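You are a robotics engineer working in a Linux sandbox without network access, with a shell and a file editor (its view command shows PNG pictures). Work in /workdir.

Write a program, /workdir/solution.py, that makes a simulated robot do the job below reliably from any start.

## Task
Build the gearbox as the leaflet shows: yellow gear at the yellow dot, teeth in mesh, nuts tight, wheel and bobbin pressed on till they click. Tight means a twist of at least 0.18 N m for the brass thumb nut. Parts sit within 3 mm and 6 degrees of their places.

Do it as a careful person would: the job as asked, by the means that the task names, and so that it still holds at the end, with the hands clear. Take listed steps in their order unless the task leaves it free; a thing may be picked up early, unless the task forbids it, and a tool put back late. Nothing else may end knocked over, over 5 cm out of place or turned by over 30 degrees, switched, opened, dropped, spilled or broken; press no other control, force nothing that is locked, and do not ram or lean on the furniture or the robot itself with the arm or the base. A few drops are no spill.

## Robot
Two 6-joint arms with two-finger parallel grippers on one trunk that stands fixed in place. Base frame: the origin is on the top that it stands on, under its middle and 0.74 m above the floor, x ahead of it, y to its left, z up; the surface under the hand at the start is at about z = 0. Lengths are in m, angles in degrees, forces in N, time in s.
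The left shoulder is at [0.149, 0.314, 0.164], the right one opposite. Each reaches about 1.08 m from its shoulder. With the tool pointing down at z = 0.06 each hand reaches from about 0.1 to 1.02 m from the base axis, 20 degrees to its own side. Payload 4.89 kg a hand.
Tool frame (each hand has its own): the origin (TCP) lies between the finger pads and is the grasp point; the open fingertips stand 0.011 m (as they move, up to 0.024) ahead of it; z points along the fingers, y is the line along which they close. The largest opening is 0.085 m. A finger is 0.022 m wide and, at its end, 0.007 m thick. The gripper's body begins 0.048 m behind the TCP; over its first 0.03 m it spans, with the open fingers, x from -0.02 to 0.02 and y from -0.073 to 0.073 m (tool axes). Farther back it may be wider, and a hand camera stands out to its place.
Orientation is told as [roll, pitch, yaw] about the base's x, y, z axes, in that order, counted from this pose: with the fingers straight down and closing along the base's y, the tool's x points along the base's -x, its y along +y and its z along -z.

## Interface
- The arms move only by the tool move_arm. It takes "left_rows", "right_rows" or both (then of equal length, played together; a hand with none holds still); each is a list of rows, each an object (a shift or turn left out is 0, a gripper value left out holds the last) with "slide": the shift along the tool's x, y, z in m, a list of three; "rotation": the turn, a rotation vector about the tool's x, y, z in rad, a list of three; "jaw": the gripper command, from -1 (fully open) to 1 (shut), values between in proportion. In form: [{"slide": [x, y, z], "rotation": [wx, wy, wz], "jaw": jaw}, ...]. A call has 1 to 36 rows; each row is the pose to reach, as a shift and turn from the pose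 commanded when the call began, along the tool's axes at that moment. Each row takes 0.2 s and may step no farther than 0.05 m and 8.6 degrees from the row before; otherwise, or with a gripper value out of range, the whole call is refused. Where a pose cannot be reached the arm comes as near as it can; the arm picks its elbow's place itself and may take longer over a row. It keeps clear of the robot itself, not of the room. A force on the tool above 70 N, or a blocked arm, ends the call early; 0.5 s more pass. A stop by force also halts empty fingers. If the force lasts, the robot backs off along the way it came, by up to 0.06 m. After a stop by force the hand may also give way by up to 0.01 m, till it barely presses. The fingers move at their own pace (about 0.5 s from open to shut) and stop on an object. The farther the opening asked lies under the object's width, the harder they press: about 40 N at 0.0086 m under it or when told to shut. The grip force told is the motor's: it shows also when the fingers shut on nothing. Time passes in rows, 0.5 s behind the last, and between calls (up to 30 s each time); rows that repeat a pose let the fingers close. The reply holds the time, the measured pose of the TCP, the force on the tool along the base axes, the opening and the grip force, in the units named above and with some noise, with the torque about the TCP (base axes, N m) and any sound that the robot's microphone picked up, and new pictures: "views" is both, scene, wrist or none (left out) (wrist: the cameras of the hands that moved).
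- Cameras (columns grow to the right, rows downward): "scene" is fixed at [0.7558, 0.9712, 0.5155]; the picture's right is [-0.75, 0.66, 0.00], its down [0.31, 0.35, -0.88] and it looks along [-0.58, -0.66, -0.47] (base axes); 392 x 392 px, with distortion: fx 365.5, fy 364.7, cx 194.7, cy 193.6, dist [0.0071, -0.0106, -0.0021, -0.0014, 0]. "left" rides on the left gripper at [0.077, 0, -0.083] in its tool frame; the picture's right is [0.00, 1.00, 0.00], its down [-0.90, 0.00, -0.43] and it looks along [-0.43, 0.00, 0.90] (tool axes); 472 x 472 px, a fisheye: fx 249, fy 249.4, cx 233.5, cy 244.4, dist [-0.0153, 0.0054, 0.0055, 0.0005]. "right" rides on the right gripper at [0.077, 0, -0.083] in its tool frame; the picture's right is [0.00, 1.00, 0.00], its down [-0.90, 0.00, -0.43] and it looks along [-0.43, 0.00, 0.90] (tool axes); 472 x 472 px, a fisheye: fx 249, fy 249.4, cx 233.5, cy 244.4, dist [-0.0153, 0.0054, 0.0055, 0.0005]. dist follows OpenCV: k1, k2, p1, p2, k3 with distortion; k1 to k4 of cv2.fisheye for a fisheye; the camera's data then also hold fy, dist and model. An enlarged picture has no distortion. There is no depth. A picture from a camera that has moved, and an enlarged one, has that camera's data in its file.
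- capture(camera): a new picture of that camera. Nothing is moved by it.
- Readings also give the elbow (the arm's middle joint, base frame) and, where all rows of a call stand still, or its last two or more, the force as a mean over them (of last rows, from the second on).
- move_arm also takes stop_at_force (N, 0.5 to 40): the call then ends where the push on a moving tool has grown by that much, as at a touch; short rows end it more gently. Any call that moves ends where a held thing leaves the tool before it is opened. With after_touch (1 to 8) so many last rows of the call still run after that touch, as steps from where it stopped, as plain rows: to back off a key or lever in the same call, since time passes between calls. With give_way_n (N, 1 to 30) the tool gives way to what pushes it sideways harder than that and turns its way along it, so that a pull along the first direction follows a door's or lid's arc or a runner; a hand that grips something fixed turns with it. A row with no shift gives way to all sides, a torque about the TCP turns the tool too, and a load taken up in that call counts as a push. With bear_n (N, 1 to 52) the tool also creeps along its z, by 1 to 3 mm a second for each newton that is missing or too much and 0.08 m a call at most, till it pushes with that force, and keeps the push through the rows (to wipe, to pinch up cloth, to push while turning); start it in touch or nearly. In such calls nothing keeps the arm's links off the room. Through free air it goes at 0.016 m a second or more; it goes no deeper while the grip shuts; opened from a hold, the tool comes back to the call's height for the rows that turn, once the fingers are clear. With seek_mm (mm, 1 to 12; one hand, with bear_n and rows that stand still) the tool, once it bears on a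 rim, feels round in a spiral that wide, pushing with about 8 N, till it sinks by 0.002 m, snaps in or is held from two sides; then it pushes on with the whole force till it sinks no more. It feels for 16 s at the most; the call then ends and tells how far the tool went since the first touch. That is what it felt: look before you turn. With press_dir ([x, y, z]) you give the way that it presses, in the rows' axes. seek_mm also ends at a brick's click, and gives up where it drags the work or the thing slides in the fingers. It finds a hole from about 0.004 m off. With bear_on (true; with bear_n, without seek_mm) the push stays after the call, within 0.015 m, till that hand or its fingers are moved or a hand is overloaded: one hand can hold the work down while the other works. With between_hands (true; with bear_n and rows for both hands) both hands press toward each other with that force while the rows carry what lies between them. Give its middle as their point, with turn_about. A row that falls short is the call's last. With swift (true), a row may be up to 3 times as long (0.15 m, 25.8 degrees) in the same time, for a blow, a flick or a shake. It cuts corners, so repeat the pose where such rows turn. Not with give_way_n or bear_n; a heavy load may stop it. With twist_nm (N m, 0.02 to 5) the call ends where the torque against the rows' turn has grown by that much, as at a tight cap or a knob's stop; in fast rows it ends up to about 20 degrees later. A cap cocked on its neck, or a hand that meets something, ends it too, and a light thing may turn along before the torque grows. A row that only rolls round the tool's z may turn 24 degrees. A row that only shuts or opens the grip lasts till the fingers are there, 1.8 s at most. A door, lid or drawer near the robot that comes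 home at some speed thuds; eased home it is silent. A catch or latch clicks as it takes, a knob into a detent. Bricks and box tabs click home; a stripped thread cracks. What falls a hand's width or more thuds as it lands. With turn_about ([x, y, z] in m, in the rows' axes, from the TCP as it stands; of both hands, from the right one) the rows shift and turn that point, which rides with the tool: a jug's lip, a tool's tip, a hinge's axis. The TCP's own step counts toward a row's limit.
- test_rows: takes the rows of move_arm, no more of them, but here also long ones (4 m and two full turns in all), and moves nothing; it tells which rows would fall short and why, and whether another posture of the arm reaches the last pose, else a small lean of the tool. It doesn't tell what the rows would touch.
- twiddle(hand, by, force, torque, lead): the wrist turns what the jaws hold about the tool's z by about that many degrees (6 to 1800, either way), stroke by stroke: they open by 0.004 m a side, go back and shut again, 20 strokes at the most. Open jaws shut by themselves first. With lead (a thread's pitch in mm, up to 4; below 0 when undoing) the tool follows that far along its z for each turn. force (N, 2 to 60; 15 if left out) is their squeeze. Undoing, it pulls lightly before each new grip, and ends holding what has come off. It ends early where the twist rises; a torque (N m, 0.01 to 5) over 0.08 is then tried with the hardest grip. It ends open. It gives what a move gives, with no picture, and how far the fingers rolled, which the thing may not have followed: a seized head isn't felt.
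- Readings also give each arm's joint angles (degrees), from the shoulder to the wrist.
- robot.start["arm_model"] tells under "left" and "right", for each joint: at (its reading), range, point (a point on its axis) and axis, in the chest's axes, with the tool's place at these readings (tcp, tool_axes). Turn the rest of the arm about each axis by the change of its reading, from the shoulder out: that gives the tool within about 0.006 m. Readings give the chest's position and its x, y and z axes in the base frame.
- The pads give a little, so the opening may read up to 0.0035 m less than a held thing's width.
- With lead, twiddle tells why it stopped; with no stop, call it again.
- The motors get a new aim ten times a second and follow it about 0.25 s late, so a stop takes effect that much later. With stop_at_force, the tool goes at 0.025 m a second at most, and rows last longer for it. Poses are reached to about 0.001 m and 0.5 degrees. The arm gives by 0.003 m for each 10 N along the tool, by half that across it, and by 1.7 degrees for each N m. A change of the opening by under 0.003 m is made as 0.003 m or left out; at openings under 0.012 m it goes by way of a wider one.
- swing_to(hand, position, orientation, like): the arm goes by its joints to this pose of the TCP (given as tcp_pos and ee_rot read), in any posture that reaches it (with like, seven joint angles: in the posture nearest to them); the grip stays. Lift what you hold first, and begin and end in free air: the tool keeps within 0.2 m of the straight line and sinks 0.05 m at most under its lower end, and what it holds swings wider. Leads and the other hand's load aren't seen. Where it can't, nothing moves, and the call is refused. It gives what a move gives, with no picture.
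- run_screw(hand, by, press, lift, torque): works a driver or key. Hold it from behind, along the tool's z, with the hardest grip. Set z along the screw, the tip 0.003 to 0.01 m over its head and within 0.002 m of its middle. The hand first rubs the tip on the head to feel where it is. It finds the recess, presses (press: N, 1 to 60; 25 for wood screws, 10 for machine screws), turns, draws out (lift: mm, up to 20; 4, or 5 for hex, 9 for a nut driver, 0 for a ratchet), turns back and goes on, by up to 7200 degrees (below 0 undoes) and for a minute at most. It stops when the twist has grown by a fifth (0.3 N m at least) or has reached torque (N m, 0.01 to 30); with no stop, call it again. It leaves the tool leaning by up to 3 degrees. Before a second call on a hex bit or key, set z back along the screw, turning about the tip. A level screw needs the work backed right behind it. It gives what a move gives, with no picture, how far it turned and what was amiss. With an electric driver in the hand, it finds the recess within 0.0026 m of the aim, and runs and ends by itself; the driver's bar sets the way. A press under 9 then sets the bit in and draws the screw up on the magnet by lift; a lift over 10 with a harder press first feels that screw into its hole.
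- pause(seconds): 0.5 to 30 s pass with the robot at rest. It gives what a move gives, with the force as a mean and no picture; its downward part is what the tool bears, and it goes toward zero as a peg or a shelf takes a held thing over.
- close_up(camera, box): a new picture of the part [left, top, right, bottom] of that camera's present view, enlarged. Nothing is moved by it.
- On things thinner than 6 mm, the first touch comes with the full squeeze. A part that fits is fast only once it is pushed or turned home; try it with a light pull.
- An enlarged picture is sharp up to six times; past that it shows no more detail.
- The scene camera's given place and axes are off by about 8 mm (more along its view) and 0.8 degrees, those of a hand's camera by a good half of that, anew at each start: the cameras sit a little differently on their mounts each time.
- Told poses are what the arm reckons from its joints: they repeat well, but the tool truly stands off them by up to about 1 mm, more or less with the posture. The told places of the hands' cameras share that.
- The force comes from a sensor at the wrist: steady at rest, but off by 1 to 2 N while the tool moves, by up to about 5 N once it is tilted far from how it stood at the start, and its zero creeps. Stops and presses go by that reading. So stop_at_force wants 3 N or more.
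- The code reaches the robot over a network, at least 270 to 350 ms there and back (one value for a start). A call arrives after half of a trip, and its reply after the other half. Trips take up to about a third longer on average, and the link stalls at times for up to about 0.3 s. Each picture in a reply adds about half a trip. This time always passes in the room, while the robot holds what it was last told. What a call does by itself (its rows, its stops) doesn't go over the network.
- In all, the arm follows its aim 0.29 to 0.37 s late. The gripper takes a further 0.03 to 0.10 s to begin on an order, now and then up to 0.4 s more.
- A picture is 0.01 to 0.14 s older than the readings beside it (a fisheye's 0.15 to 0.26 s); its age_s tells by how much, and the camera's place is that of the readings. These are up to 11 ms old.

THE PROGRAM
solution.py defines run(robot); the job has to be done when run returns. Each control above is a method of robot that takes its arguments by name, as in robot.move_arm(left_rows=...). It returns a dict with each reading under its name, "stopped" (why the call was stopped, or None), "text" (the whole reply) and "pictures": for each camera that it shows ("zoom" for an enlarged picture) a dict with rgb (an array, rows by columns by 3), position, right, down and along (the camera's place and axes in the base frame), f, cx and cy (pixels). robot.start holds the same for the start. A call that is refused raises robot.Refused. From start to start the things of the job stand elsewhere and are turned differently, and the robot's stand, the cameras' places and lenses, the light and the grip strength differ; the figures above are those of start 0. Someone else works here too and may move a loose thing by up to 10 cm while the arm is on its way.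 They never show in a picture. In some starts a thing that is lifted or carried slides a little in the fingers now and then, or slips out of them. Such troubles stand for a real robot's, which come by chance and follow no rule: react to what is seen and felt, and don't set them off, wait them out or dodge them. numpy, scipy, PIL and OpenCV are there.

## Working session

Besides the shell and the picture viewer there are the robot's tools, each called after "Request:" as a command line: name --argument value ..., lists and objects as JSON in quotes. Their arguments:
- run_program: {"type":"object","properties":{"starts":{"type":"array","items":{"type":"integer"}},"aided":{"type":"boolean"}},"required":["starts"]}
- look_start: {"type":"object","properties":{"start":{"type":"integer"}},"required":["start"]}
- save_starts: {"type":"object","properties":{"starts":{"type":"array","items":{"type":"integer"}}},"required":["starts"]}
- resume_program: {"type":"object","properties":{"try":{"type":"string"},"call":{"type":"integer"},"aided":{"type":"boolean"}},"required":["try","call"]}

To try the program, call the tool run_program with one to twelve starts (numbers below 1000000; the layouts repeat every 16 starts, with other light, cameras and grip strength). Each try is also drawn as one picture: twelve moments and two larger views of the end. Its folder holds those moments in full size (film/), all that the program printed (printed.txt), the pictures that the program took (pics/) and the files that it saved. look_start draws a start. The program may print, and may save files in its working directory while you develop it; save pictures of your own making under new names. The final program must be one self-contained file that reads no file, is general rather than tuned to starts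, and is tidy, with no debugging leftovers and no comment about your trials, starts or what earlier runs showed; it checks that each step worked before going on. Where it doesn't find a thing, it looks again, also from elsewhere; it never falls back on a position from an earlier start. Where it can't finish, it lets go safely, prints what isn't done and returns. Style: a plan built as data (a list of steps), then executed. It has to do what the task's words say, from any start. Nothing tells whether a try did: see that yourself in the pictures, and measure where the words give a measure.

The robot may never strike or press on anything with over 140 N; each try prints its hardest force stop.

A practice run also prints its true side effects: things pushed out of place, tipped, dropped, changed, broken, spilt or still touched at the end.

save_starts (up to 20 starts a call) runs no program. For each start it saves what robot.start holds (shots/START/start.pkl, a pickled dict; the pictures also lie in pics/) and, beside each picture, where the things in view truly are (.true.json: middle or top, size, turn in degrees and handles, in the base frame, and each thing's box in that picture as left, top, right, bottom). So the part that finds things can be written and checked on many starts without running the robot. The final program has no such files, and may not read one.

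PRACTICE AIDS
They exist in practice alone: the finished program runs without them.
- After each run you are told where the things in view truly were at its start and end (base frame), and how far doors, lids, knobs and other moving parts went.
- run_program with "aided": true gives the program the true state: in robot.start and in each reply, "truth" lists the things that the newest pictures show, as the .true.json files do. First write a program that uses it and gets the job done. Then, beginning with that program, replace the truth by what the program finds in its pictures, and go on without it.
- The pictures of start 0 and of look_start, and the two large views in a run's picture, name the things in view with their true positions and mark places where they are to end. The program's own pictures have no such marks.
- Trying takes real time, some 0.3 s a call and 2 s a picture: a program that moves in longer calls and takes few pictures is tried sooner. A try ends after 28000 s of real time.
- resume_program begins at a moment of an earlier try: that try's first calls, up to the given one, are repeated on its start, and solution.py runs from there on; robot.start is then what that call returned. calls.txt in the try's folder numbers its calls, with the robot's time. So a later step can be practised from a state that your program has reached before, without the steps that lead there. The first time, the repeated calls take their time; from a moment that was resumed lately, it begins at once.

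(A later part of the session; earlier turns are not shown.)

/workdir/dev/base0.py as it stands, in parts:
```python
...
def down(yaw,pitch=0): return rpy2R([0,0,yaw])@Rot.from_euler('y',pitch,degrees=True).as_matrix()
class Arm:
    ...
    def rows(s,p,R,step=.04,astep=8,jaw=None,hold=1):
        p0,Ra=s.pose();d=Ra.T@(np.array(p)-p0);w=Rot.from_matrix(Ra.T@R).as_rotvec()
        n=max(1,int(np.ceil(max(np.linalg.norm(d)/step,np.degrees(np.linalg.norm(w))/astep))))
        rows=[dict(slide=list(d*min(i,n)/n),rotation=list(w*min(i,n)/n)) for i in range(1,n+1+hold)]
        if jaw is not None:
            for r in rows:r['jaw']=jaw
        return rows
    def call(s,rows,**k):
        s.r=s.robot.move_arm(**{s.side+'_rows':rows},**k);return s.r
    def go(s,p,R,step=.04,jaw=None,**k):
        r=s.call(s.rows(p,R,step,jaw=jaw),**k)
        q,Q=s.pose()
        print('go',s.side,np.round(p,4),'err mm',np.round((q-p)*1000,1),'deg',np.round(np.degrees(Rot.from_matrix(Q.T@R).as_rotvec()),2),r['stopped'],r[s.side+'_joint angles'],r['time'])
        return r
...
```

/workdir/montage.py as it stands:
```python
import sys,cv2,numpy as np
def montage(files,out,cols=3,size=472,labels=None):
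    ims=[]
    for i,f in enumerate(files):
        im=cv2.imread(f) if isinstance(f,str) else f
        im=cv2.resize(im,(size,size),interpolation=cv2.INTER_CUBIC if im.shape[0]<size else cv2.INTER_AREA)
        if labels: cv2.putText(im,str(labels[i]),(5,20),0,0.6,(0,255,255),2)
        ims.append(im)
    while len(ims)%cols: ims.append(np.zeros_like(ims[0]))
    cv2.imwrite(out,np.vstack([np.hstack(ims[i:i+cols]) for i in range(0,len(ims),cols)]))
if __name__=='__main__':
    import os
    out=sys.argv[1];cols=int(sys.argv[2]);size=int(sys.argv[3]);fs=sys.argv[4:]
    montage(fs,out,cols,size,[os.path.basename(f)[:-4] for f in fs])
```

Request:
run_program --starts '[13]' --aided true

```text
start 13: the program ran to its end; ended at 20 s after 24 calls; force stops 0; side effects: none; picture: runs/004_start13/film.png
truly, at the start (base frame, m): steel axle middle [0.552, 0.417, 0.048], turned -135.0 degrees; steel axle middle [0.52, 0.385, 0.048], turned -135.0 degrees; steel axle middle [0.488, 0.354, 0.048], turned -135.0 degrees; small yellow gear middle [0.428, 0.4, 0.044], turned -135.0 degrees; blue double gear middle [0.259, 0.082, 0.027], turned -119.0 degrees; white spacer middle [0.1, 0.247, 0.009], turned -136.0 degrees; white spacer middle [0.423, 0.595, 0.006], turned -6.0 degrees; large red gear middle [0.112, 0.098, 0.038], turned -135.0 degrees; teal bridge bar middle [0.357, 0.223, 0.03], turned -135.0 degrees; brass thumb nut middle [0.382, 0.462, 0.022], turned -108.0 degrees; brass thumb nut middle [0.038, 0.212, 0.008], turned 39.0 degrees; black hand wheel middle [0.488, 0.46, 0.023], turned -135.0 degrees; green bobbin middle [0.166, 0.025, 0.029], turned -135.0 degrees; gearbox leaflet middle [0.528, 0.127, 0.133], turned -134.0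 degrees; gearbox kit board middle [0.308, 0.272, 0.015], turned -135.0 degrees; gearbox base middle [0.283, 0.297, 0.052], turned -135.0 degrees
truly, at the end (base frame, m): steel axle middle [0.552, 0.417, 0.048], turned -135.0 degrees; steel axle middle [0.52, 0.385, 0.048], turned -135.0 degrees; steel axle middle [0.488, 0.354, 0.048], turned -135.0 degrees; small yellow gear middle [0.428, 0.4, 0.044], turned -135.0 degrees; blue double gear middle [0.259, 0.082, 0.027], turned -119.0 degrees; white spacer middle [0.1, 0.247, 0.009], turned -136.0 degrees; white spacer middle [0.423, 0.595, 0.006], turned -6.0 degrees; large red gear middle [0.112, 0.098, 0.038], turned -135.0 degrees; teal bridge bar middle [0.357, 0.223, 0.03], turned -135.0 degrees; brass thumb nut middle [0.382, 0.462, 0.022], turned -108.0 degrees; brass thumb nut middle [0.038, 0.212, 0.008], turned 39.0 degrees; black hand wheel middle [0.488, 0.46, 0.023], turned -135.0 degrees; green bobbin middle [0.166, 0.025, 0.029], turned -135.0 degrees; gearbox base middle [0.283, 0.297, 0.052], turned -135.0 degrees; gearbox kit board middle [0.308, 0.272, 0.015], turned -135.0 degrees; gearbox leaflet middle [0.528, 0.127, 0.133], turned -134.0 degrees
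': [0.014, 0.03]}, {'name': 'brass thumb nut', 'centre': [0.038, 0.212, 0.008], 'size': [0.026, 0.025, 0.016], 'yaw': 39.0, 'tilt': 180, 'foot_top_z': [0.0, 0.016]}, {'name': 'black hand wheel', 'centre': [0.488, 0.46, 0.023], 'size': [0.034, 0.034, 0.018], 'yaw': -135.0, 'tilt': 0, 'foot_top_z': [0.014, 0.032]}, {'name': 'green bobbin', 'centre': [0.166, 0.025, 0.029], 'size': [0.038, 0.038, 0.03], 'yaw': -135.0, 'tilt': 0, 'foot_top_z': [0.014, 0.044]}, {'name': 'gearbox leaflet', 'centre': [0.528, 0.127, 0.133], 'size': [0.42, 0.193, 0.265], 'yaw': -134.0, 'tilt': 0, 'foot_top_z': [0.0, 0.265]}, {'name': 'gearbox kit board', 'centre': [0.308, 0.272, 0.015], 'size': [0.62, 0.22, 0.03], 'yaw': -135.0, 'tilt': 0, 'foot_top_z': [0.0, 0.03]}, {'name': 'gearbox base', 'centre': [0.283, 0.297, 0.052], 'size': [0.228, 0.076, 0.076], 'yaw': -135.0, 'tilt': 0, 'foot_top_z': [0.014, 0.09]}]
go left [0.4636 0.4276 0.2   ] err mm [-0.4 -0.7  0.3] deg [-0.1 -0.  -0.1] None [-20.4, -11.7, 0.0, 122.3, 110.4, 90.0, -65.5] 3.2
time: 3.2
left_tcp_pos: [0.4632, 0.4269, 0.2003]
left_ee_rot: [-0.1, 0.0, -45.1]
left_force: [0.4, 0.6, 0.6]
left_wrist_torque: [-0.11, 0.07, 0.01]
left_finger_gap: 0.0851
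left_finger_force: 0.1
left_joint angles: [-20.4, -11.7, 0.0, 122.3, 110.4, 90.0, -65.5]
left_elbow: [-0.0191, 0.3828, 0.58]
right_tcp_pos: [0.3849, 0.0497, 0.3233]
right_ee_rot: [0.0, 0.0, 0.1]
right_force: [0.1, 0.0, 0.1]
right_wrist_torque: [-0.01, 0.02, 0.01]
right_finger_gap: 0.0851
right_finger_force: 0.0
right_joint angles: [41.7, 8.6, 0.0, 84.2, 92.8, 90.0, 41.7]
right_elbow: [0.1031, -0.373, 0.584]
left joints allow a turn about the tool's z of: [110.0, -240.0]
chest position: [0.0002, -0.0, 0.164]
chest axes: [[1.0, -0.0001, 0.0], [0.0001, 1.0, 0.0], [0.0, 0.0, 1.0]]
go left [0.4636 0.4276 0.13  ] err mm [ 0.5  0.8 -0.3] deg [-0.1 -0.1  0. ] None [-20.5, -6.3, 0.0, 129.4, 123.0, 90.0, -65.5] 4.8
2.28 times; it has an f, cx and cy of its own 9.417558193206787
go left [0.3434 0.3074 0.15  ] err mm [ 0.1  0.1 -0.9] deg [-0.  -0.1  0. ] None [-4.4, -25.9, 0.0, 139.2, 113.2, 90.0, -49.4] 9.6
1.39 times; it has an f, cx and cy of its own 16.18748641014099
go right [ 0.1454 -0.0321  0.33  ] err mm [-0.3  0.4  0. ] deg [0.  0.  0.1] None [57.9, -16.1, 0.0, 106.1, 90.1, 90.0, 57.9] 14.8
go right [0.1369 0.0726 0.13  ] err mm [ 0.5 -0.2 -0.4] deg [-0.1 -0.  -0.2] None [65.5, 7.0, 0.0, 116.1, 123.1, 90.1, 20.8] 17.1
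3.83 times; it has an f, cx and cy of its own 26.005512952804565
```

```bash
cd /workdir; ls runs/004_start13 runs/004_start13/pics; python3 montage.py pics/a.png 4 472 runs/004_start13/pics/0{0[1-9],1[0-2]}*.png; python3 montage.py pics/b.png 4 472 runs/004_start13/pics/0{1[3-9],2[0-9]}*.png runs/003_start13/pics/000_scene.png
```

```text
runs/004_start13:
calls.txt
film
film.png
log.pkl
pics
printed.txt
solution.py

runs/004_start13/pics:
000_left.json
000_left.png
000_right.json
000_right.png
000_scene.json
000_scene.png
003_left.json
003_left.png
005_zoom.json
005_zoom.png
006_zoom.json
006_zoom.png
007_zoom.json
007_zoom.png
008_zoom.json
008_zoom.png
009_zoom.json
009_zoom.png
011_left.json
011_left.png
012_zoom.json
012_zoom.png
014_zoom.json
014_zoom.png
015_zoom.json
015_zoom.png
016_zoom.json
016_zoom.png
017_scene.json
017_scene.png
021_right.json
021_right.png
022_zoom.json
022_zoom.png
023_zoom.json
023_zoom.png
024_zoom.json
024_zoom.png
025_zoom.json
025_zoom.png
026_zoom.json
026_zoom.png
027_scene.json
027_scene.png
```

View /workdir/pics/a.png

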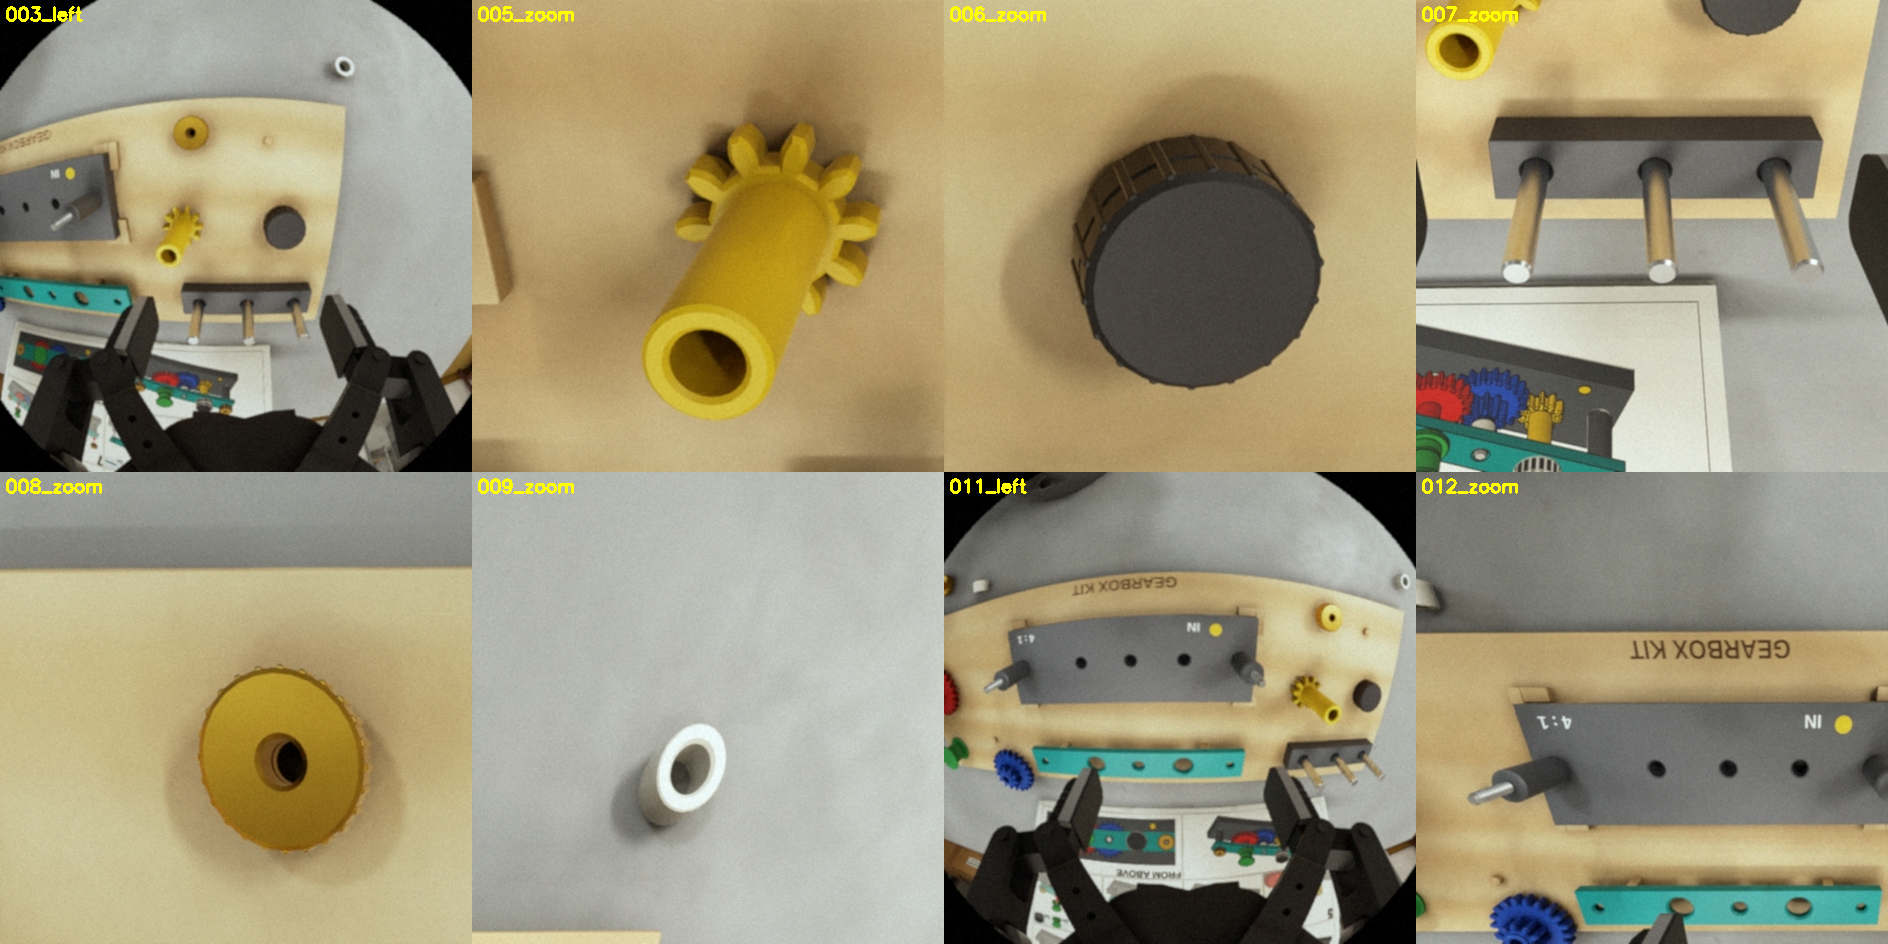

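View /workdir/pics/b.png

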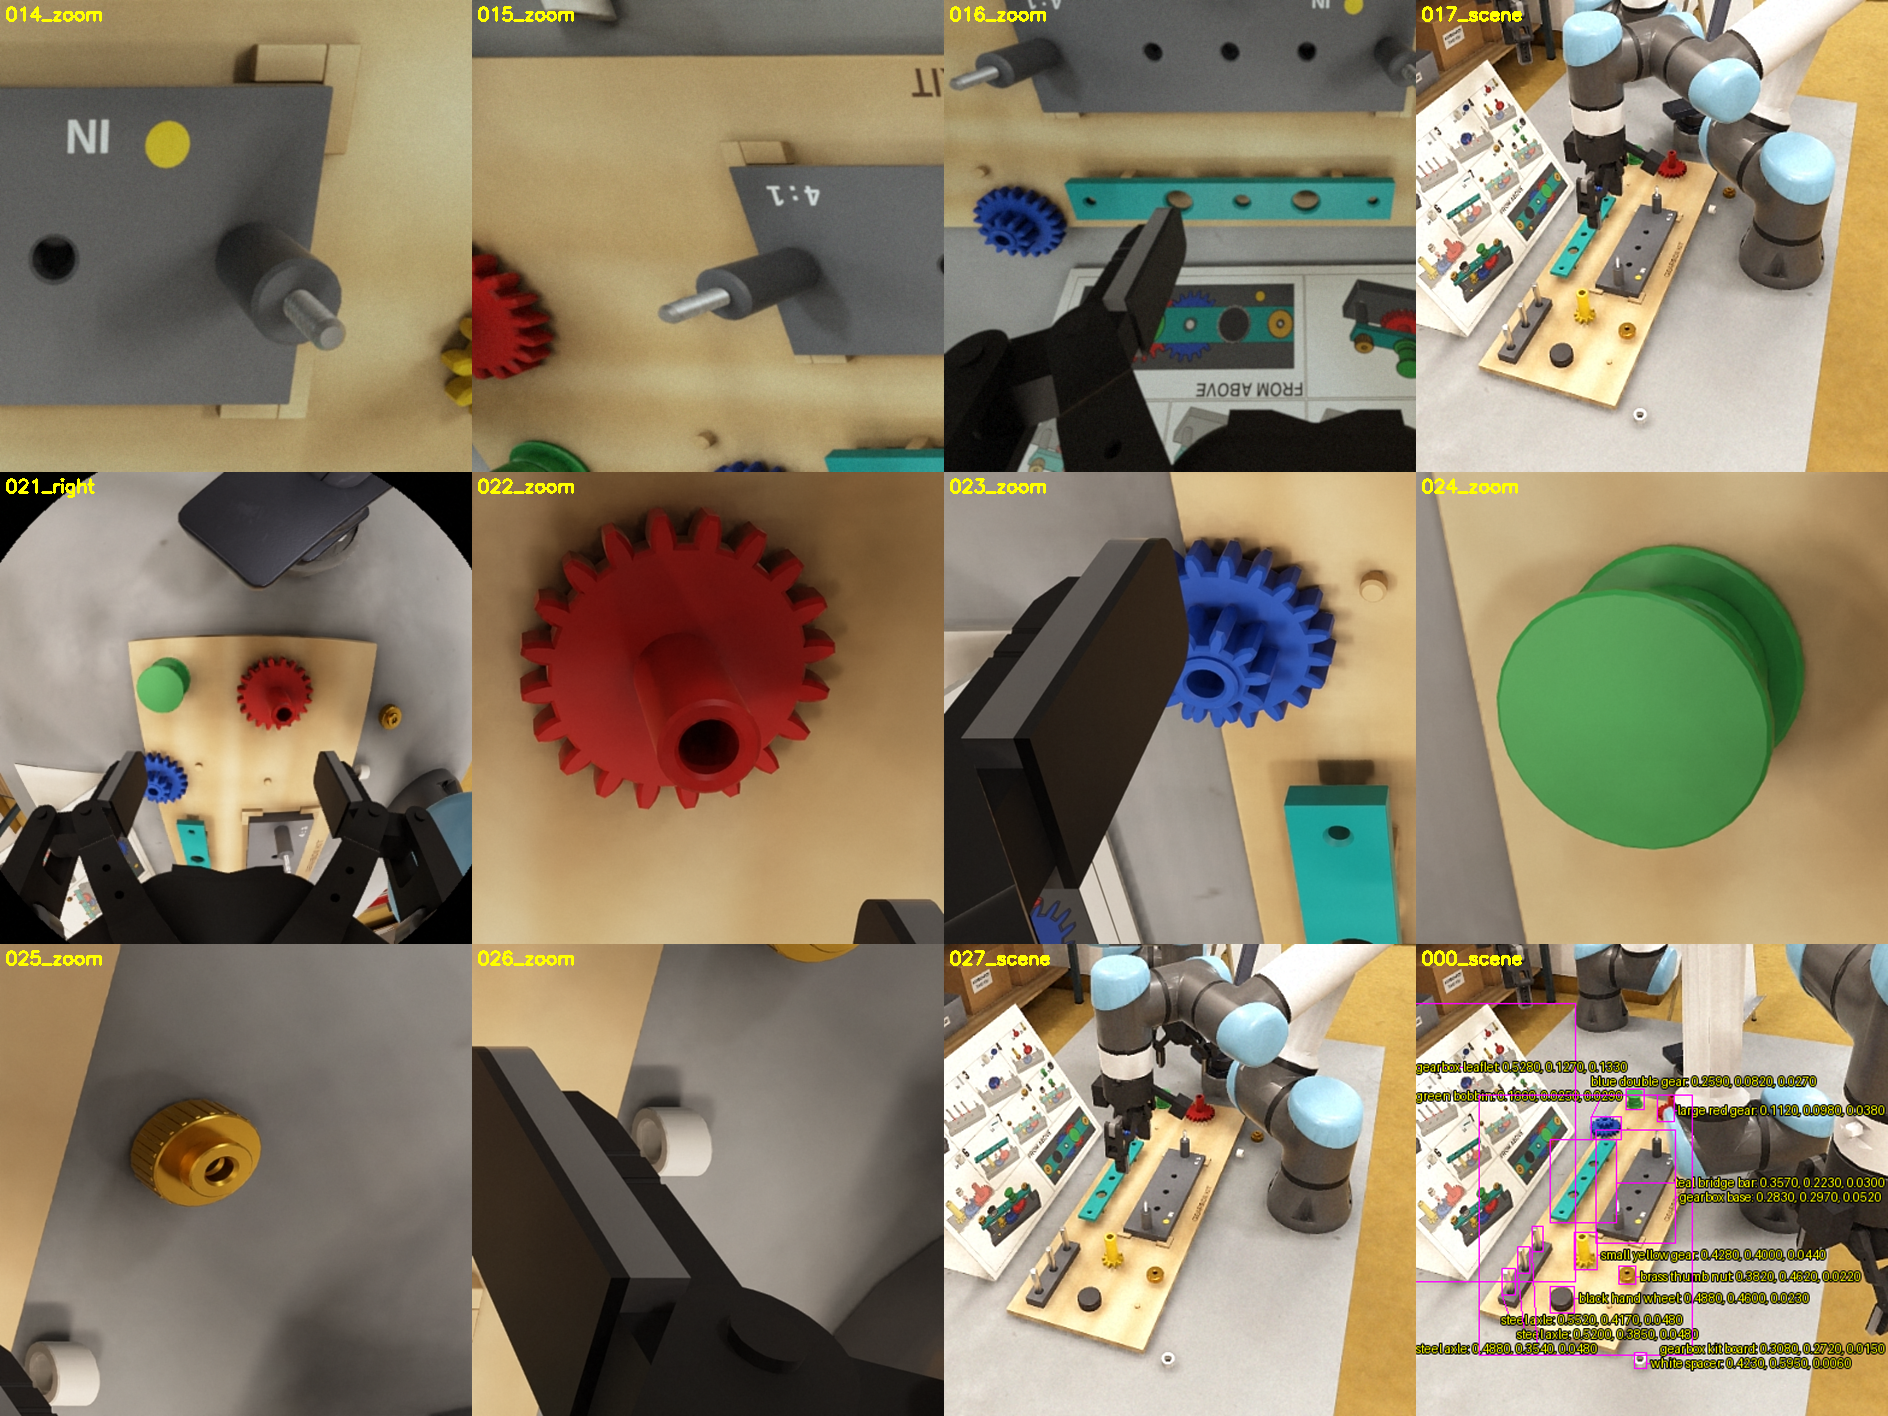

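```bash
cd /workdir; cat runs/004_start13/pics/011_left.json; echo; cat runs/004_start13/pics/014_zoom.json; echo;  cat runs/004_start13/pics/015_zoom.json; echo; cat runs/004_start13/pics/012_zoom.json; echo; cat runs/004_start13/calls.txt | tr '\n' ';'
cat > dev/kin.py <<'E'
import numpy as np,pickle
from scipy.spatial.transform import Rotation as Rot
def fk(m,q,chest):
    R=np.eye(3);t=np.zeros(3);pts=[]
    for a,p,q0,qi in zip(m['axis'],m['point'],m['at'],q):
        a=np.array(a);p=np.array(p)
        pts.append(R@p+t+chest)
        if not a.any():continue
        J=Rot.from_rotvec(a/np.linalg.norm(a)*np.radians(qi-q0)).as_matrix()
        t=t+R@(p-J@p);R=R@J
    return R@np.array(m['tcp'])+t+chest,R@np.array(m['tool_axes']).T,np.array(pts)
if __name__=='__main__':
    d=pickle.load(open('shots/13/start.pkl','rb'))
    ch=np.array(d['chest position'])
    for s,q in (('left',[-4.4, -25.9, 0.0, 139.2, 113.2, 90.0, -49.4]),('right',[65.5, 7.0, 0.0, 116.1, 123.1, 90.1, 20.8]),('left',[0,0,0,0,0,0,0]),('right',[0,0,0,0,0,0,0]),('left',[0,0,0,90,90,90,0]),('right',[0,0,0,90,90,90,0])):
        p,R,pts=fk(d['arm_model'][s],q,ch);print(s,q,p.round(4),'\n',R.round(3),'\n',pts.round(4))
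E
python3 dev/kin.py
```

```text
{"position": [0.2898, 0.3624, 0.2328], "right": [0.7071, 0.7071, -0.001], "down": [0.6394, -0.6387, 0.4281], "along": [0.302, -0.3034, -0.9037], "f": 249.0, "cx": 233.5, "cy": 244.4, "fy": 249.4, "dist": [-0.0153, 0.0054, 0.0055, 0.0005], "model": "fisheye", "age_s": 0.194}
{"position": [0.2898, 0.3625, 0.2328], "right": [0.7072, 0.7071, -0.0012], "down": [0.6394, -0.6387, 0.428], "along": [0.3018, -0.3034, -0.9038], "f": 840.1, "cx": 30.7, "cy": 451.5, "age_s": 0.166}
{"position": [0.2898, 0.3625, 0.2328], "right": [0.7072, 0.707, -0.0012], "down": [0.6394, -0.6387, 0.428], "along": [0.3018, -0.3034, -0.9038], "f": 500.8, "cx": 689.0, "cy": 381.9, "age_s": 0.18}
{"position": [0.2898, 0.3625, 0.2328], "right": [0.7071, 0.7071, -0.0013], "down": [0.6394, -0.6387, 0.428], "along": [0.3018, -0.3035, -0.9037], "f": 322.3, "cx": 374.9, "cy": 370.4, "age_s": 0.192}
1 3.2 s move_arm;2 4.8 s move_arm;3 5.1 s capture;4 5.5 s close_up;5 6.0 s close_up;6 6.4 s close_up;7 6.8 s close_up;8 7.3 s close_up;9 9.6 s move_arm;10 9.8 s capture;11 10.3 s close_up;12 10.7 s close_up;13 11.2 s close_up;14 11.6 s close_up;15 12.1 s capture;16 14.8 s move_arm;17 17.1 s move_arm;18 17.4 s capture;19 17.8 s close_up;20 18.3 s close_up;21 18.7 s close_up;22 19.1 s close_up;23 19.6 s close_up;24 20.0 s capture;left [-4.4, -25.9, 0.0, 139.2, 113.2, 90.0, -49.4] [0.3437 0.3075 0.1491] 
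 [[-0.707  0.707 -0.002]
 [ 0.707  0.707 -0.   ]
 [ 0.001 -0.001 -1.   ]] 
 [[ 0.0602  0.42    0.164 ]
 [ 0.0708  0.2824  0.164 ]
 [ 0.0708  0.2824  0.164 ]
 [-0.1244  0.3988  0.5463]
 [ 0.2346  0.4264  0.3912]
 [ 0.2443  0.2998  0.3912]
 [ 0.3439  0.3074  0.2911]]
right [65.5, 7.0, 0.0, 116.1, 123.1, 90.1, 20.8] [0.1378 0.0724 0.1298] 
 [[-0.711 -0.703  0.002]
 [-0.703  0.711 -0.001]
 [-0.001 -0.002 -1.   ]] 
 [[ 0.0602 -0.42    0.164 ]
 [-0.0654 -0.3627  0.164 ]
 [-0.0654 -0.3627  0.164 ]
 [ 0.0753 -0.37    0.5859]
 [ 0.2115 -0.0712  0.3718]
 [ 0.096  -0.0184  0.3718]
 [ 0.1376  0.0724  0.2719]]
left [0, 0, 0, 0, 0, 0, 0] [0.16   0.0441 0.9811] 
 [[-1.  0. -0.]
 [ 0.  0. -1.]
 [-0. -1. -0.]] 
 [[0.0602 0.42   0.164 ]
 [0.0602 0.282  0.164 ]
 [0.0602 0.282  0.164 ]
 [0.0601 0.413  0.589 ]
 [0.0601 0.413  0.9811]
 [0.06   0.286  0.9811]
 [0.1601 0.1861 0.9812]]
right [0, 0, 0, 0, 0, 0, 0] [ 0.1602 -0.044   0.9811] 
 [[-1. -0. -0.]
 [-0. -0.  1.]
 [-0.  1.  0.]] 
 [[ 0.0602 -0.42    0.164 ]
 [ 0.0602 -0.282   0.164 ]
 [ 0.0602 -0.282   0.164 ]
 [ 0.0602 -0.413   0.5891]
 [ 0.0602 -0.413   0.981 ]
 [ 0.0603 -0.286   0.981 ]
 [ 0.1603 -0.1861  0.981 ]]
left [0, 0, 0, 90, 90, 90, 0] [0.5522 0.286  0.3471] 
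 [[-1. -0.  0.]
 [-0.  1.  0.]
 [-0.  0. -1.]] 
 [[0.0602 0.42   0.164 ]
 [0.0602 0.282  0.164 ]
 [0.0602 0.282  0.164 ]
 [0.0601 0.413  0.589 ]
 [0.4522 0.413  0.5891]
 [0.4522 0.286  0.5891]
 [0.5522 0.286  0.4891]]
right [0, 0, 0, 90, 90, 90, 0] [ 0.5522 -0.286   0.347 ] 
 [[-1. -0.  0.]
 [-0.  1.  0.]
 [-0.  0. -1.]] 
 [[ 0.0602 -0.42    0.164 ]
 [ 0.0602 -0.282   0.164 ]
 [ 0.0602 -0.282   0.164 ]
 [ 0.0602 -0.413   0.5891]
 [ 0.4522 -0.413   0.589 ]
 [ 0.4523 -0.286   0.589 ]
 [ 0.5522 -0.286   0.4891]]
```

```bash
cd /workdir; cat >> dev/base0.py <<'E'
CAMP=np.array([.077,0,-.083]);CAMA=np.array([-.43,0,.903])
def look_pose(P,dist,yaw,pitch=0):
    R=down(yaw,pitch);return np.array(P)-R@(CAMP+dist*CAMA),R
def zoomc(robot,side,half):
    return robot.close_up(camera=side,box=[234-half,244-half,234+half,244+half])
def frame(o,deg):
    a=np.radians(deg);Rb=np.array([[np.cos(a),-np.sin(a),0],[np.sin(a),np.cos(a),0],[0,0,1]])
    return lambda x,y,z:np.array(o)+Rb@np.array([x,y,z])/1000
E
cat > dev/e2.py <<'E'
def run(robot):
    A=Arm(robot,'left');W=frame([.308,.272,0],-135)
    log=[]
    def rec(tag,r): log.append((tag,A.r,r['pictures']))
    A.go(W(-220,0,220),down(-45))
    for i in range(3):
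        r=robot.pause(seconds=.5);print(r['left_tcp_pos'],r['left_ee_rot'],r['left_force'],r['left_wrist_torque'])
    for yaw,pitch,d in [(-45,0,.24),(-135,0,.24),(-135,25,.25),(-90,-15,.25),(0,0,.24),(45,0,.24),(45,25,.25),(90,15,.26),(135,10,.26),(45,-20,.27),(-45,20,.25)]:
        A.go(*look_pose(W(0,-35,30),d,yaw,pitch))
        r=robot.pause(seconds=.5);A.r=r;print(r['left_tcp_pos'],r['left_ee_rot'],r['left_force'],r['left_wrist_torque'])
        rec('base',zoomc(robot,'left',120));rec('basez',zoomc(robot,'left',65))
    for tag,P,h in [('yellow',W(-175,-6,44),50),('wheel',W(-260,-6,23),40),('nut',W(-187,-82,22),40),('axles',W(-230,70,50),80),('bar',W(0,70,30),120),('blue',W(169,100,27),50),('spacer',W(-310,-147,6),40)]:
        for yaw,pitch in ([(-45,25),(-45,-22),(45,-22)] if tag!='spacer' else [(0,25),(0,-22),(90,-22)]):
            A.go(*look_pose(P,.24 if tag=='bar' else .21,yaw,pitch))
            A.r=robot.pause(seconds=.5)
            rec(tag,zoomc(robot,'left',h))
    # finger tip offsets
    for j in (-1,-.6,-.3,0,.3,.6,.8,1):
        A.go([.45,.7,.06],down(0),jaw=j)
        A.go([.45,.7,.03],down(0),jaw=j)
        r=A.call(A.rows([.45,.7,0.0],down(0),step=.002,hold=0),stop_at_force=4)
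        print('jaw',j,r['left_finger_gap'],r['left_tcp_pos'],r['left_force'],r['stopped'])
        A.r=r=robot.pause(seconds=.5);print('   ',r['left_tcp_pos'],r['left_force'])
        if j==0: print(r['text'])
    A.go([.45,.7,.1],down(0))
    rec('fingers',robot.capture(camera='left'))
    pickle.dump(log,open('log.pkl','wb'))
E
cat dev/base0.py dev/e2.py > solution.py
```

```text
(no output)
```

Request:
run_program --starts '[13]'

```text
start 13: the program ran to its end; ended at 215 s after 145 calls; force stops 0; side effects: none; picture: runs/005_start13/film.png
truly, at the start (base frame, m): steel axle middle [0.552, 0.417, 0.048], turned -135.0 degrees; steel axle middle [0.52, 0.385, 0.048], turned -135.0 degrees; steel axle middle [0.488, 0.354, 0.048], turned -135.0 degrees; small yellow gear middle [0.428, 0.4, 0.044], turned -135.0 degrees; blue double gear middle [0.259, 0.082, 0.027], turned -119.0 degrees; white spacer middle [0.1, 0.247, 0.009], turned -136.0 degrees; white spacer middle [0.423, 0.595, 0.006], turned -6.0 degrees; large red gear middle [0.112, 0.098, 0.038], turned -135.0 degrees; teal bridge bar middle [0.357, 0.223, 0.03], turned -135.0 degrees; brass thumb nut middle [0.382, 0.462, 0.022], turned -108.0 degrees; brass thumb nut middle [0.038, 0.212, 0.008], turned 39.0 degrees; black hand wheel middle [0.488, 0.46, 0.023], turned -135.0 degrees; green bobbin middle [0.166, 0.025, 0.029], turned -135.0 degrees; gearbox leaflet middle [0.528, 0.127, 0.133], turned -134.0 degrees; gearbox kit board middle [0.308, 0.272, 0.015], turned -135.0 degrees; gearbox base middle [0.283, 0.297, 0.052], turned -135.0 degrees
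truly, at the end (base frame, m): steel axle middle [0.552, 0.417, 0.048], turned -135.0 degrees; steel axle middle [0.52, 0.385, 0.048], turned -135.0 degrees; steel axle middle [0.488, 0.354, 0.048], turned -135.0 degrees; small yellow gear middle [0.428, 0.4, 0.044], turned -135.0 degrees; blue double gear middle [0.259, 0.082, 0.027], turned -119.0 degrees; white spacer middle [0.1, 0.247, 0.009], turned -136.0 degrees; white spacer middle [0.423, 0.595, 0.006], turned -6.0 degrees; large red gear middle [0.112, 0.098, 0.038], turned -135.0 degrees; teal bridge bar middle [0.357, 0.223, 0.03], turned -135.0 degrees; brass thumb nut middle [0.382, 0.462, 0.022], turned -108.0 degrees; brass thumb nut middle [0.038, 0.212, 0.008], turned 39.0 degrees; black hand wheel middle [0.488, 0.46, 0.023], turned -135.0 degrees; green bobbin middle [0.166, 0.025, 0.029], turned -135.0 degrees; gearbox leaflet middle [0.528, 0.127, 0.133], turned -134.0 degrees; gearbox kit board middle [0.308, 0.272, 0.015], turned -135.0 degrees; gearbox base middle [0.283, 0.297, 0.052], turned -135.0 degrees
0.1]
right_mean force: [0.21, 0.28, -0.04]
right_wrist_torque: [-0.07, 0.06, -0.01]
right_finger_gap: 0.0851
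right_finger_force: 0.1
right_joint angles: [41.8, 8.6, 0.0, 84.2, 92.8, 90.0, 41.7]
right_elbow: [0.103, -0.3731, 0.584]
chest position: [0.0002, -0.0, 0.164]
chest axes: [[1.0, 0.0, 0.0], [0.0, 1.0, 0.0], [0.0, 0.0, 1.0]]
go left [0.45 0.7  0.06] err mm [ 0.2 -0.2 -0.4] deg [-0.1 -0.1  0. ] None [-51.9, 11.6, 0.0, 123.6, 135.1, 90.0, -51.8] 190.5
go left [0.45 0.7  0.03] err mm [-0.5  0.4  0.5] deg [0.3 0.1 0. ] None [-51.9, 15.0, 0.0, 125.5, 140.8, 90.1, -51.9] 191.8
jaw 0.3 0.03 [0.4497, 0.7003, 0.0235] [0.4, 0.5, 1.2] stopped in row 6 (left hand): the force on the tool changed by as much as was asked; the commanded pose now lies on the row's line, as far along as the tool got
    [0.4497, 0.7003, 0.0235] [0.2, 0.5, 0.7]
go left [0.45 0.7  0.06] err mm [-0.3  0.3  0.3] deg [-0.1 -0.1  0. ] None [-51.9, 11.5, 0.0, 123.6, 134.9, 90.0, -51.9] 196.4
go left [0.45 0.7  0.03] err mm [ 0.4  0.  -0.2] deg [-0.1 -0.1  0. ] None [-51.8, 15.3, 0.0, 125.0, 140.2, 90.0, -51.8] 197.8
jaw 0.6 0.017 [0.4505, 0.6999, 0.0241] [0.0, 1.0, 1.2] stopped in row 5 (left hand): the force on the tool changed by as much as was asked; the commanded pose now lies on the row's line, as far along as the tool got
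    [0.4505, 0.6999, 0.0241] [0.0, 0.7, 0.7]
go left [0.45 0.7  0.06] err mm [-0.6 -0.6 -0.3] deg [0.1 0.1 0. ] None [-51.9, 11.4, 0.0, 123.9, 135.4, 90.0, -51.9] 202.2
go left [0.45 0.7  0.03] err mm [0.1 0.6 0.4] deg [0.1 0.  0. ] None [-51.9, 15.2, 0.0, 125.2, 140.5, 90.0, -51.9] 203.6
jaw 0.8 0.0085 [0.4501, 0.7006, 0.0241] [0.3, 1.0, 1.1] stopped in row 5 (left hand): the force on the tool changed by as much as was asked; the commanded pose now lies on the row's line, as far along as the tool got
    [0.4501, 0.7006, 0.0241] [0.2, 0.6, 0.7]
go left [0.45 0.7  0.06] err mm [-0.3 -0.9 -0.1] deg [-0.1  0.   0. ] None [-51.9, 11.5, 0.0, 123.8, 135.2, 89.9, -51.9] 208.0
go left [0.45 0.7  0.03] err mm [0.4 0.4 0.2] deg [-0.2  0.   0. ] None [-51.9, 15.2, 0.0, 125.1, 140.2, 89.9, -51.9] 209.4
jaw 1 0.0 [0.4505, 0.7004, 0.0238] [0.8, 0.8, 0.7] stopped in row 6 (left hand): the force on the tool changed by as much as was asked; the commanded pose now lies on the row's line, as far along as the tool got
    [0.4505, 0.7004, 0.0238] [0.9, 0.8, 0.1]
go left [0.45 0.7  0.1 ] err mm [ 0.3  0.1 -0.6] deg [-0.1  0.   0. ] None [-51.9, 7.4, 0.0, 121.1, 128.4, 89.9, -51.9] 214.2
```

```bash
cd /workdir; grep -v '^\(left\|right\|chest\|time\)' runs/005_start13/printed.txt | cut -c1-150 | head -30;  grep -A1 '^jaw' runs/005_start13/printed.txt | cut -c1-80; grep -B3 -A12 'left_mean' runs/005_start13/printed.txt | head -20
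python3 - <<'E'
import pickle,cv2
from montage import montage
L=pickle.load(open('runs/005_start13/log.pkl','rb'))
ims=[(i,t,list(p.values())[0]['rgb'][:,:,::-1].copy()) for i,(t,r,p) in enumerate(L)]
a=[x for x in ims if x[1]=='base'];montage([x[2] for x in a],'pics/a.png',4,400,[x[0] for x in a])
a=[x for x in ims if x[1] not in('base','basez','fingers')];montage([x[2] for x in a],'pics/b.png',6,320,[x[0] for x in a])
E
```

```text
go left [0.4636 0.4276 0.22  ] err mm [ 0.2 -0.6 -0.1] deg [ 0.1 -0.1 -0. ] None [-20.3, -12.7, 0.0, 120.0, 107.3, 90.1, -65.4] 3.0
[0.4638, 0.4273, 0.22] [0.0, 0.0, -45.0] [0.4, 0.2, 0.2] [-0.04, 0.07, 0.0]
[0.4638, 0.4273, 0.22] [0.0, 0.0, -45.0] [0.5, 0.2, 0.1] [-0.04, 0.08, -0.01]
[0.4638, 0.4273, 0.22] [0.0, 0.0, -45.0] [0.1, 0.0, 0.2] [-0.02, 0.03, -0.01]
go left [0.2647 0.3153 0.1637] err mm [-0.9  0.2 -0.1] deg [ 0.1 -0.   0. ] None [-8.6, -45.3, 0.0, 143.7, 98.5, 90.1, -53.6] 9.2
[0.2641, 0.3156, 0.1637] [0.1, 0.0, -45.0] [0.7, -0.1, 0.1] [0.02, 0.11, -0.01]
go left [0.3018 0.3153 0.1637] err mm [ 0.3 -0.2  0.6] deg [ 0.   0.1 -0. ] None [-7.2, -36.3, 0.0, 141.1, 104.7, 89.9, -142.2] 14.9
[0.3022, 0.3152, 0.1643] [0.0, -0.1, -134.9] [0.5, 0.1, -0.5] [-0.02, 0.07, 0.0]
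go left [0.2601 0.2736 0.1723] err mm [0.2 0.2 0.1] deg [0.22 0.3  0.18] None [27.4, -37.2, 0.0, 145.7, 116.6, 113.5, -109.1] 19.1
[0.2603, 0.2739, 0.1724] [0.2, 24.7, -134.8] [1.4, 0.2, 0.7] [-0.03, 0.23, 0.04]
go left [0.2833 0.3632 0.16  ] err mm [-0.1 -0.7  0.1] deg [-0. -0. -0.] None [-38.3, -46.8, 0.0, 143.3, 87.1, 78.2, -129.3] 24.0
[0.2831, 0.3624, 0.1601] [0.1, -15.0, -90.1] [0.2, -0.3, -0.6] [0.01, 0.01, 0.0]
go left [0.2571 0.2967 0.1637] err mm [25.4 64.9 -3.4] deg [-11.66  11.34 -88.02] None [-37.8, -46.9, 0.0, 143.4, 87.3, 78.4, -127.2] 27.3
[0.2825, 0.3616, 0.1603] [-0.4, -14.8, -88.5] [0.0, 0.2, -0.3] [-0.06, -0.01, 0.0]
go left [0.2647 0.2782 0.1637] err mm [17.8 83.4 -3.4] deg [ -17.42    6.94 -132.64] None [-37.8, -46.9, 0.0, 143.4, 87.3, 78.4, -127.3] 30.6
[0.2825, 0.3616, 0.1603] [-0.4, -14.8, -88.5] [-0.1, 0.2, -0.3] [-0.05, -0.01, 0.0]
go left [0.3064 0.3199 0.1723] err mm [0.3 0.2 0.2] deg [0.07 0.4  0.27] None [-19.6, -24.4, 0.0, 132.3, 85.4, 79.8, 23.7] 37.5
[0.3067, 0.3202, 0.1725] [0.2, 24.5, 45.3] [-0.4, 0.0, 0.0] [-0.02, -0.03, 0.03]
go left [0.2833 0.3024 0.1856] err mm [-0.6 -0.2 -0.3] deg [-0.15 -0.4  -0.19] None [-22.3, -45.8, 0.0, 140.4, 88.7, 75.8, 66.8] 42.0
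[0.2827, 0.3022, 0.1853] [-0.2, 15.4, 89.8] [0.3, 0.5, -1.2] [-0.11, 0.05, -0.01]
go left [0.2888 0.2912 0.1855] err mm [ 0.7 -0.3  0.4] deg [-0.03  0.1   0.2 ] None [-10.3, -47.0, 0.0, 142.8, 101.5, 81.9, 125.2] 46.5
[0.2895, 0.2909, 0.1859] [0.0, 9.9, 135.1] [1.0, -0.2, -0.5] [0.03, 0.15, -0.03]
go left [0.2184 0.2319 0.1677] err mm [ 0.   0.7 -0.3] deg [ 0.23 -0.2   0.09] None [37.4, -34.7, 0.0, 142.9, 110.6, 109.6, 82.2] 52.2
[0.2184, 0.2326, 0.1674] [0.2, -19.7, 45.2] [0.7, 0.4, 0.3] [-0.04, 0.11, 0.02]
go left [0.2975 0.2825 0.1746] err mm [ 0.3 -0.8  0.6] deg [0.3 0.  0. ] None [11.6, -18.4, 0.0, 128.7, 93.5, 101.1, -31.7] 58.1
[0.2977, 0.2816, 0.1751] [0.3, 20.0, -44.9] [-0.4, 1.1, 0.5] [-0.19, -0.02, 0.05]
go left [0.4508 0.3766 0.1463] err mm [ 0.1  0.1 -0.5] deg [-0.12 -0.2  -0.18] None [-2.3, 3.1, 0.0, 116.4, 101.7, 108.1, -44.5] 62.4
go left [0.3905 0.437  0.1379] err mm [ 0.4 -0.3  0.2] deg [ 0.02  0.3  -0.18] None [-45.9, -29.4, 0.0, 145.3, 115.6, 67.7, -91.1] 66.4
go left [0.3905 0.363  0.1379] err mm [-0.2 -0.   0.4] deg [-0.13  0.    0.19] None [-2.8, -21.7, 0.0, 146.8, 141.8, 104.5, 40.2] 71.7
go left [0.5109 0.4367 0.1253] err mm [ 0.3  0.2 -0.4] deg [ 0.06 -0.1   0.09] None [-8.7, 11.1, 0.0, 111.3, 107.0, 110.0, -50.8] 77.1
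jaw -1 0.0851 [0.4499, 0.6997, 0.0107] [-0.3, 0.7, 0.2] stopped in row 12 (left 
    [0.45, 0.6997, 0.0107] [-0.1, 0.7, 0.1]
--
jaw -0.6 0.0684 [0.4505, 0.7003, 0.0166] [0.7, 1.3, 1.0] stopped in row 9 (left 
    [0.4505, 0.7002, 0.0166] [0.4, 0.9, 0.5]
--
jaw -0.3 0.0551 [0.45, 0.7, 0.0199] [0.3, 1.2, 0.7] stopped in row 7 (left hand)
    [0.45, 0.7, 0.0199] [0.2, 0.8, 0.2]
--
jaw 0 0.0425 [0.4502, 0.7, 0.022] [0.1, 0.6, 0.8] stopped in row 7 (left hand): 
    [0.4502, 0.7, 0.022] [-0.2, 0.4, 0.5]
--
jaw 0.3 0.03 [0.4497, 0.7003, 0.0235] [0.4, 0.5, 1.2] stopped in row 6 (left han
    [0.4497, 0.7003, 0.0235] [0.2, 0.5, 0.7]
--
jaw 0.6 0.017 [0.4505, 0.6999, 0.0241] [0.0, 1.0, 1.2] stopped in row 5 (left ha
    [0.4505, 0.6999, 0.0241] [0.0, 0.7, 0.7]
--
jaw 0.8 0.0085 [0.4501, 0.7006, 0.0241] [0.3, 1.0, 1.1] stopped in row 5 (left h
    [0.4501, 0.7006, 0.0241] [0.2, 0.6, 0.7]
--
jaw 1 0.0 [0.4505, 0.7004, 0.0238] [0.8, 0.8, 0.7] stopped in row 6 (left hand):
    [0.4505, 0.7004, 0.0238] [0.9, 0.8, 0.1]
left_tcp_pos: [0.4502, 0.7, 0.022]
left_ee_rot: [0.0, 0.0, 0.0]
left_force: [-0.2, 0.4, 0.5]
left_mean force: [-0.12, 0.43, 0.48]
left_wrist_torque: [-0.07, -0.02, 0.0]
left_finger_gap: 0.0425
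left_finger_force: 0.1
left_joint angles: [-51.9, 16.2, 0.0, 125.6, 141.8, 90.0, -51.8]
left_elbow: [0.1391, 0.509, 0.5719]
right_tcp_pos: [0.3849, 0.0497, 0.3233]
right_ee_rot: [0.0, 0.0, 0.1]
right_force: [0.4, 0.3, 0.1]
right_mean force: [0.21, 0.28, -0.04]
right_wrist_torque: [-0.07, 0.06, -0.01]
right_finger_gap: 0.0851
right_finger_force: 0.1
```

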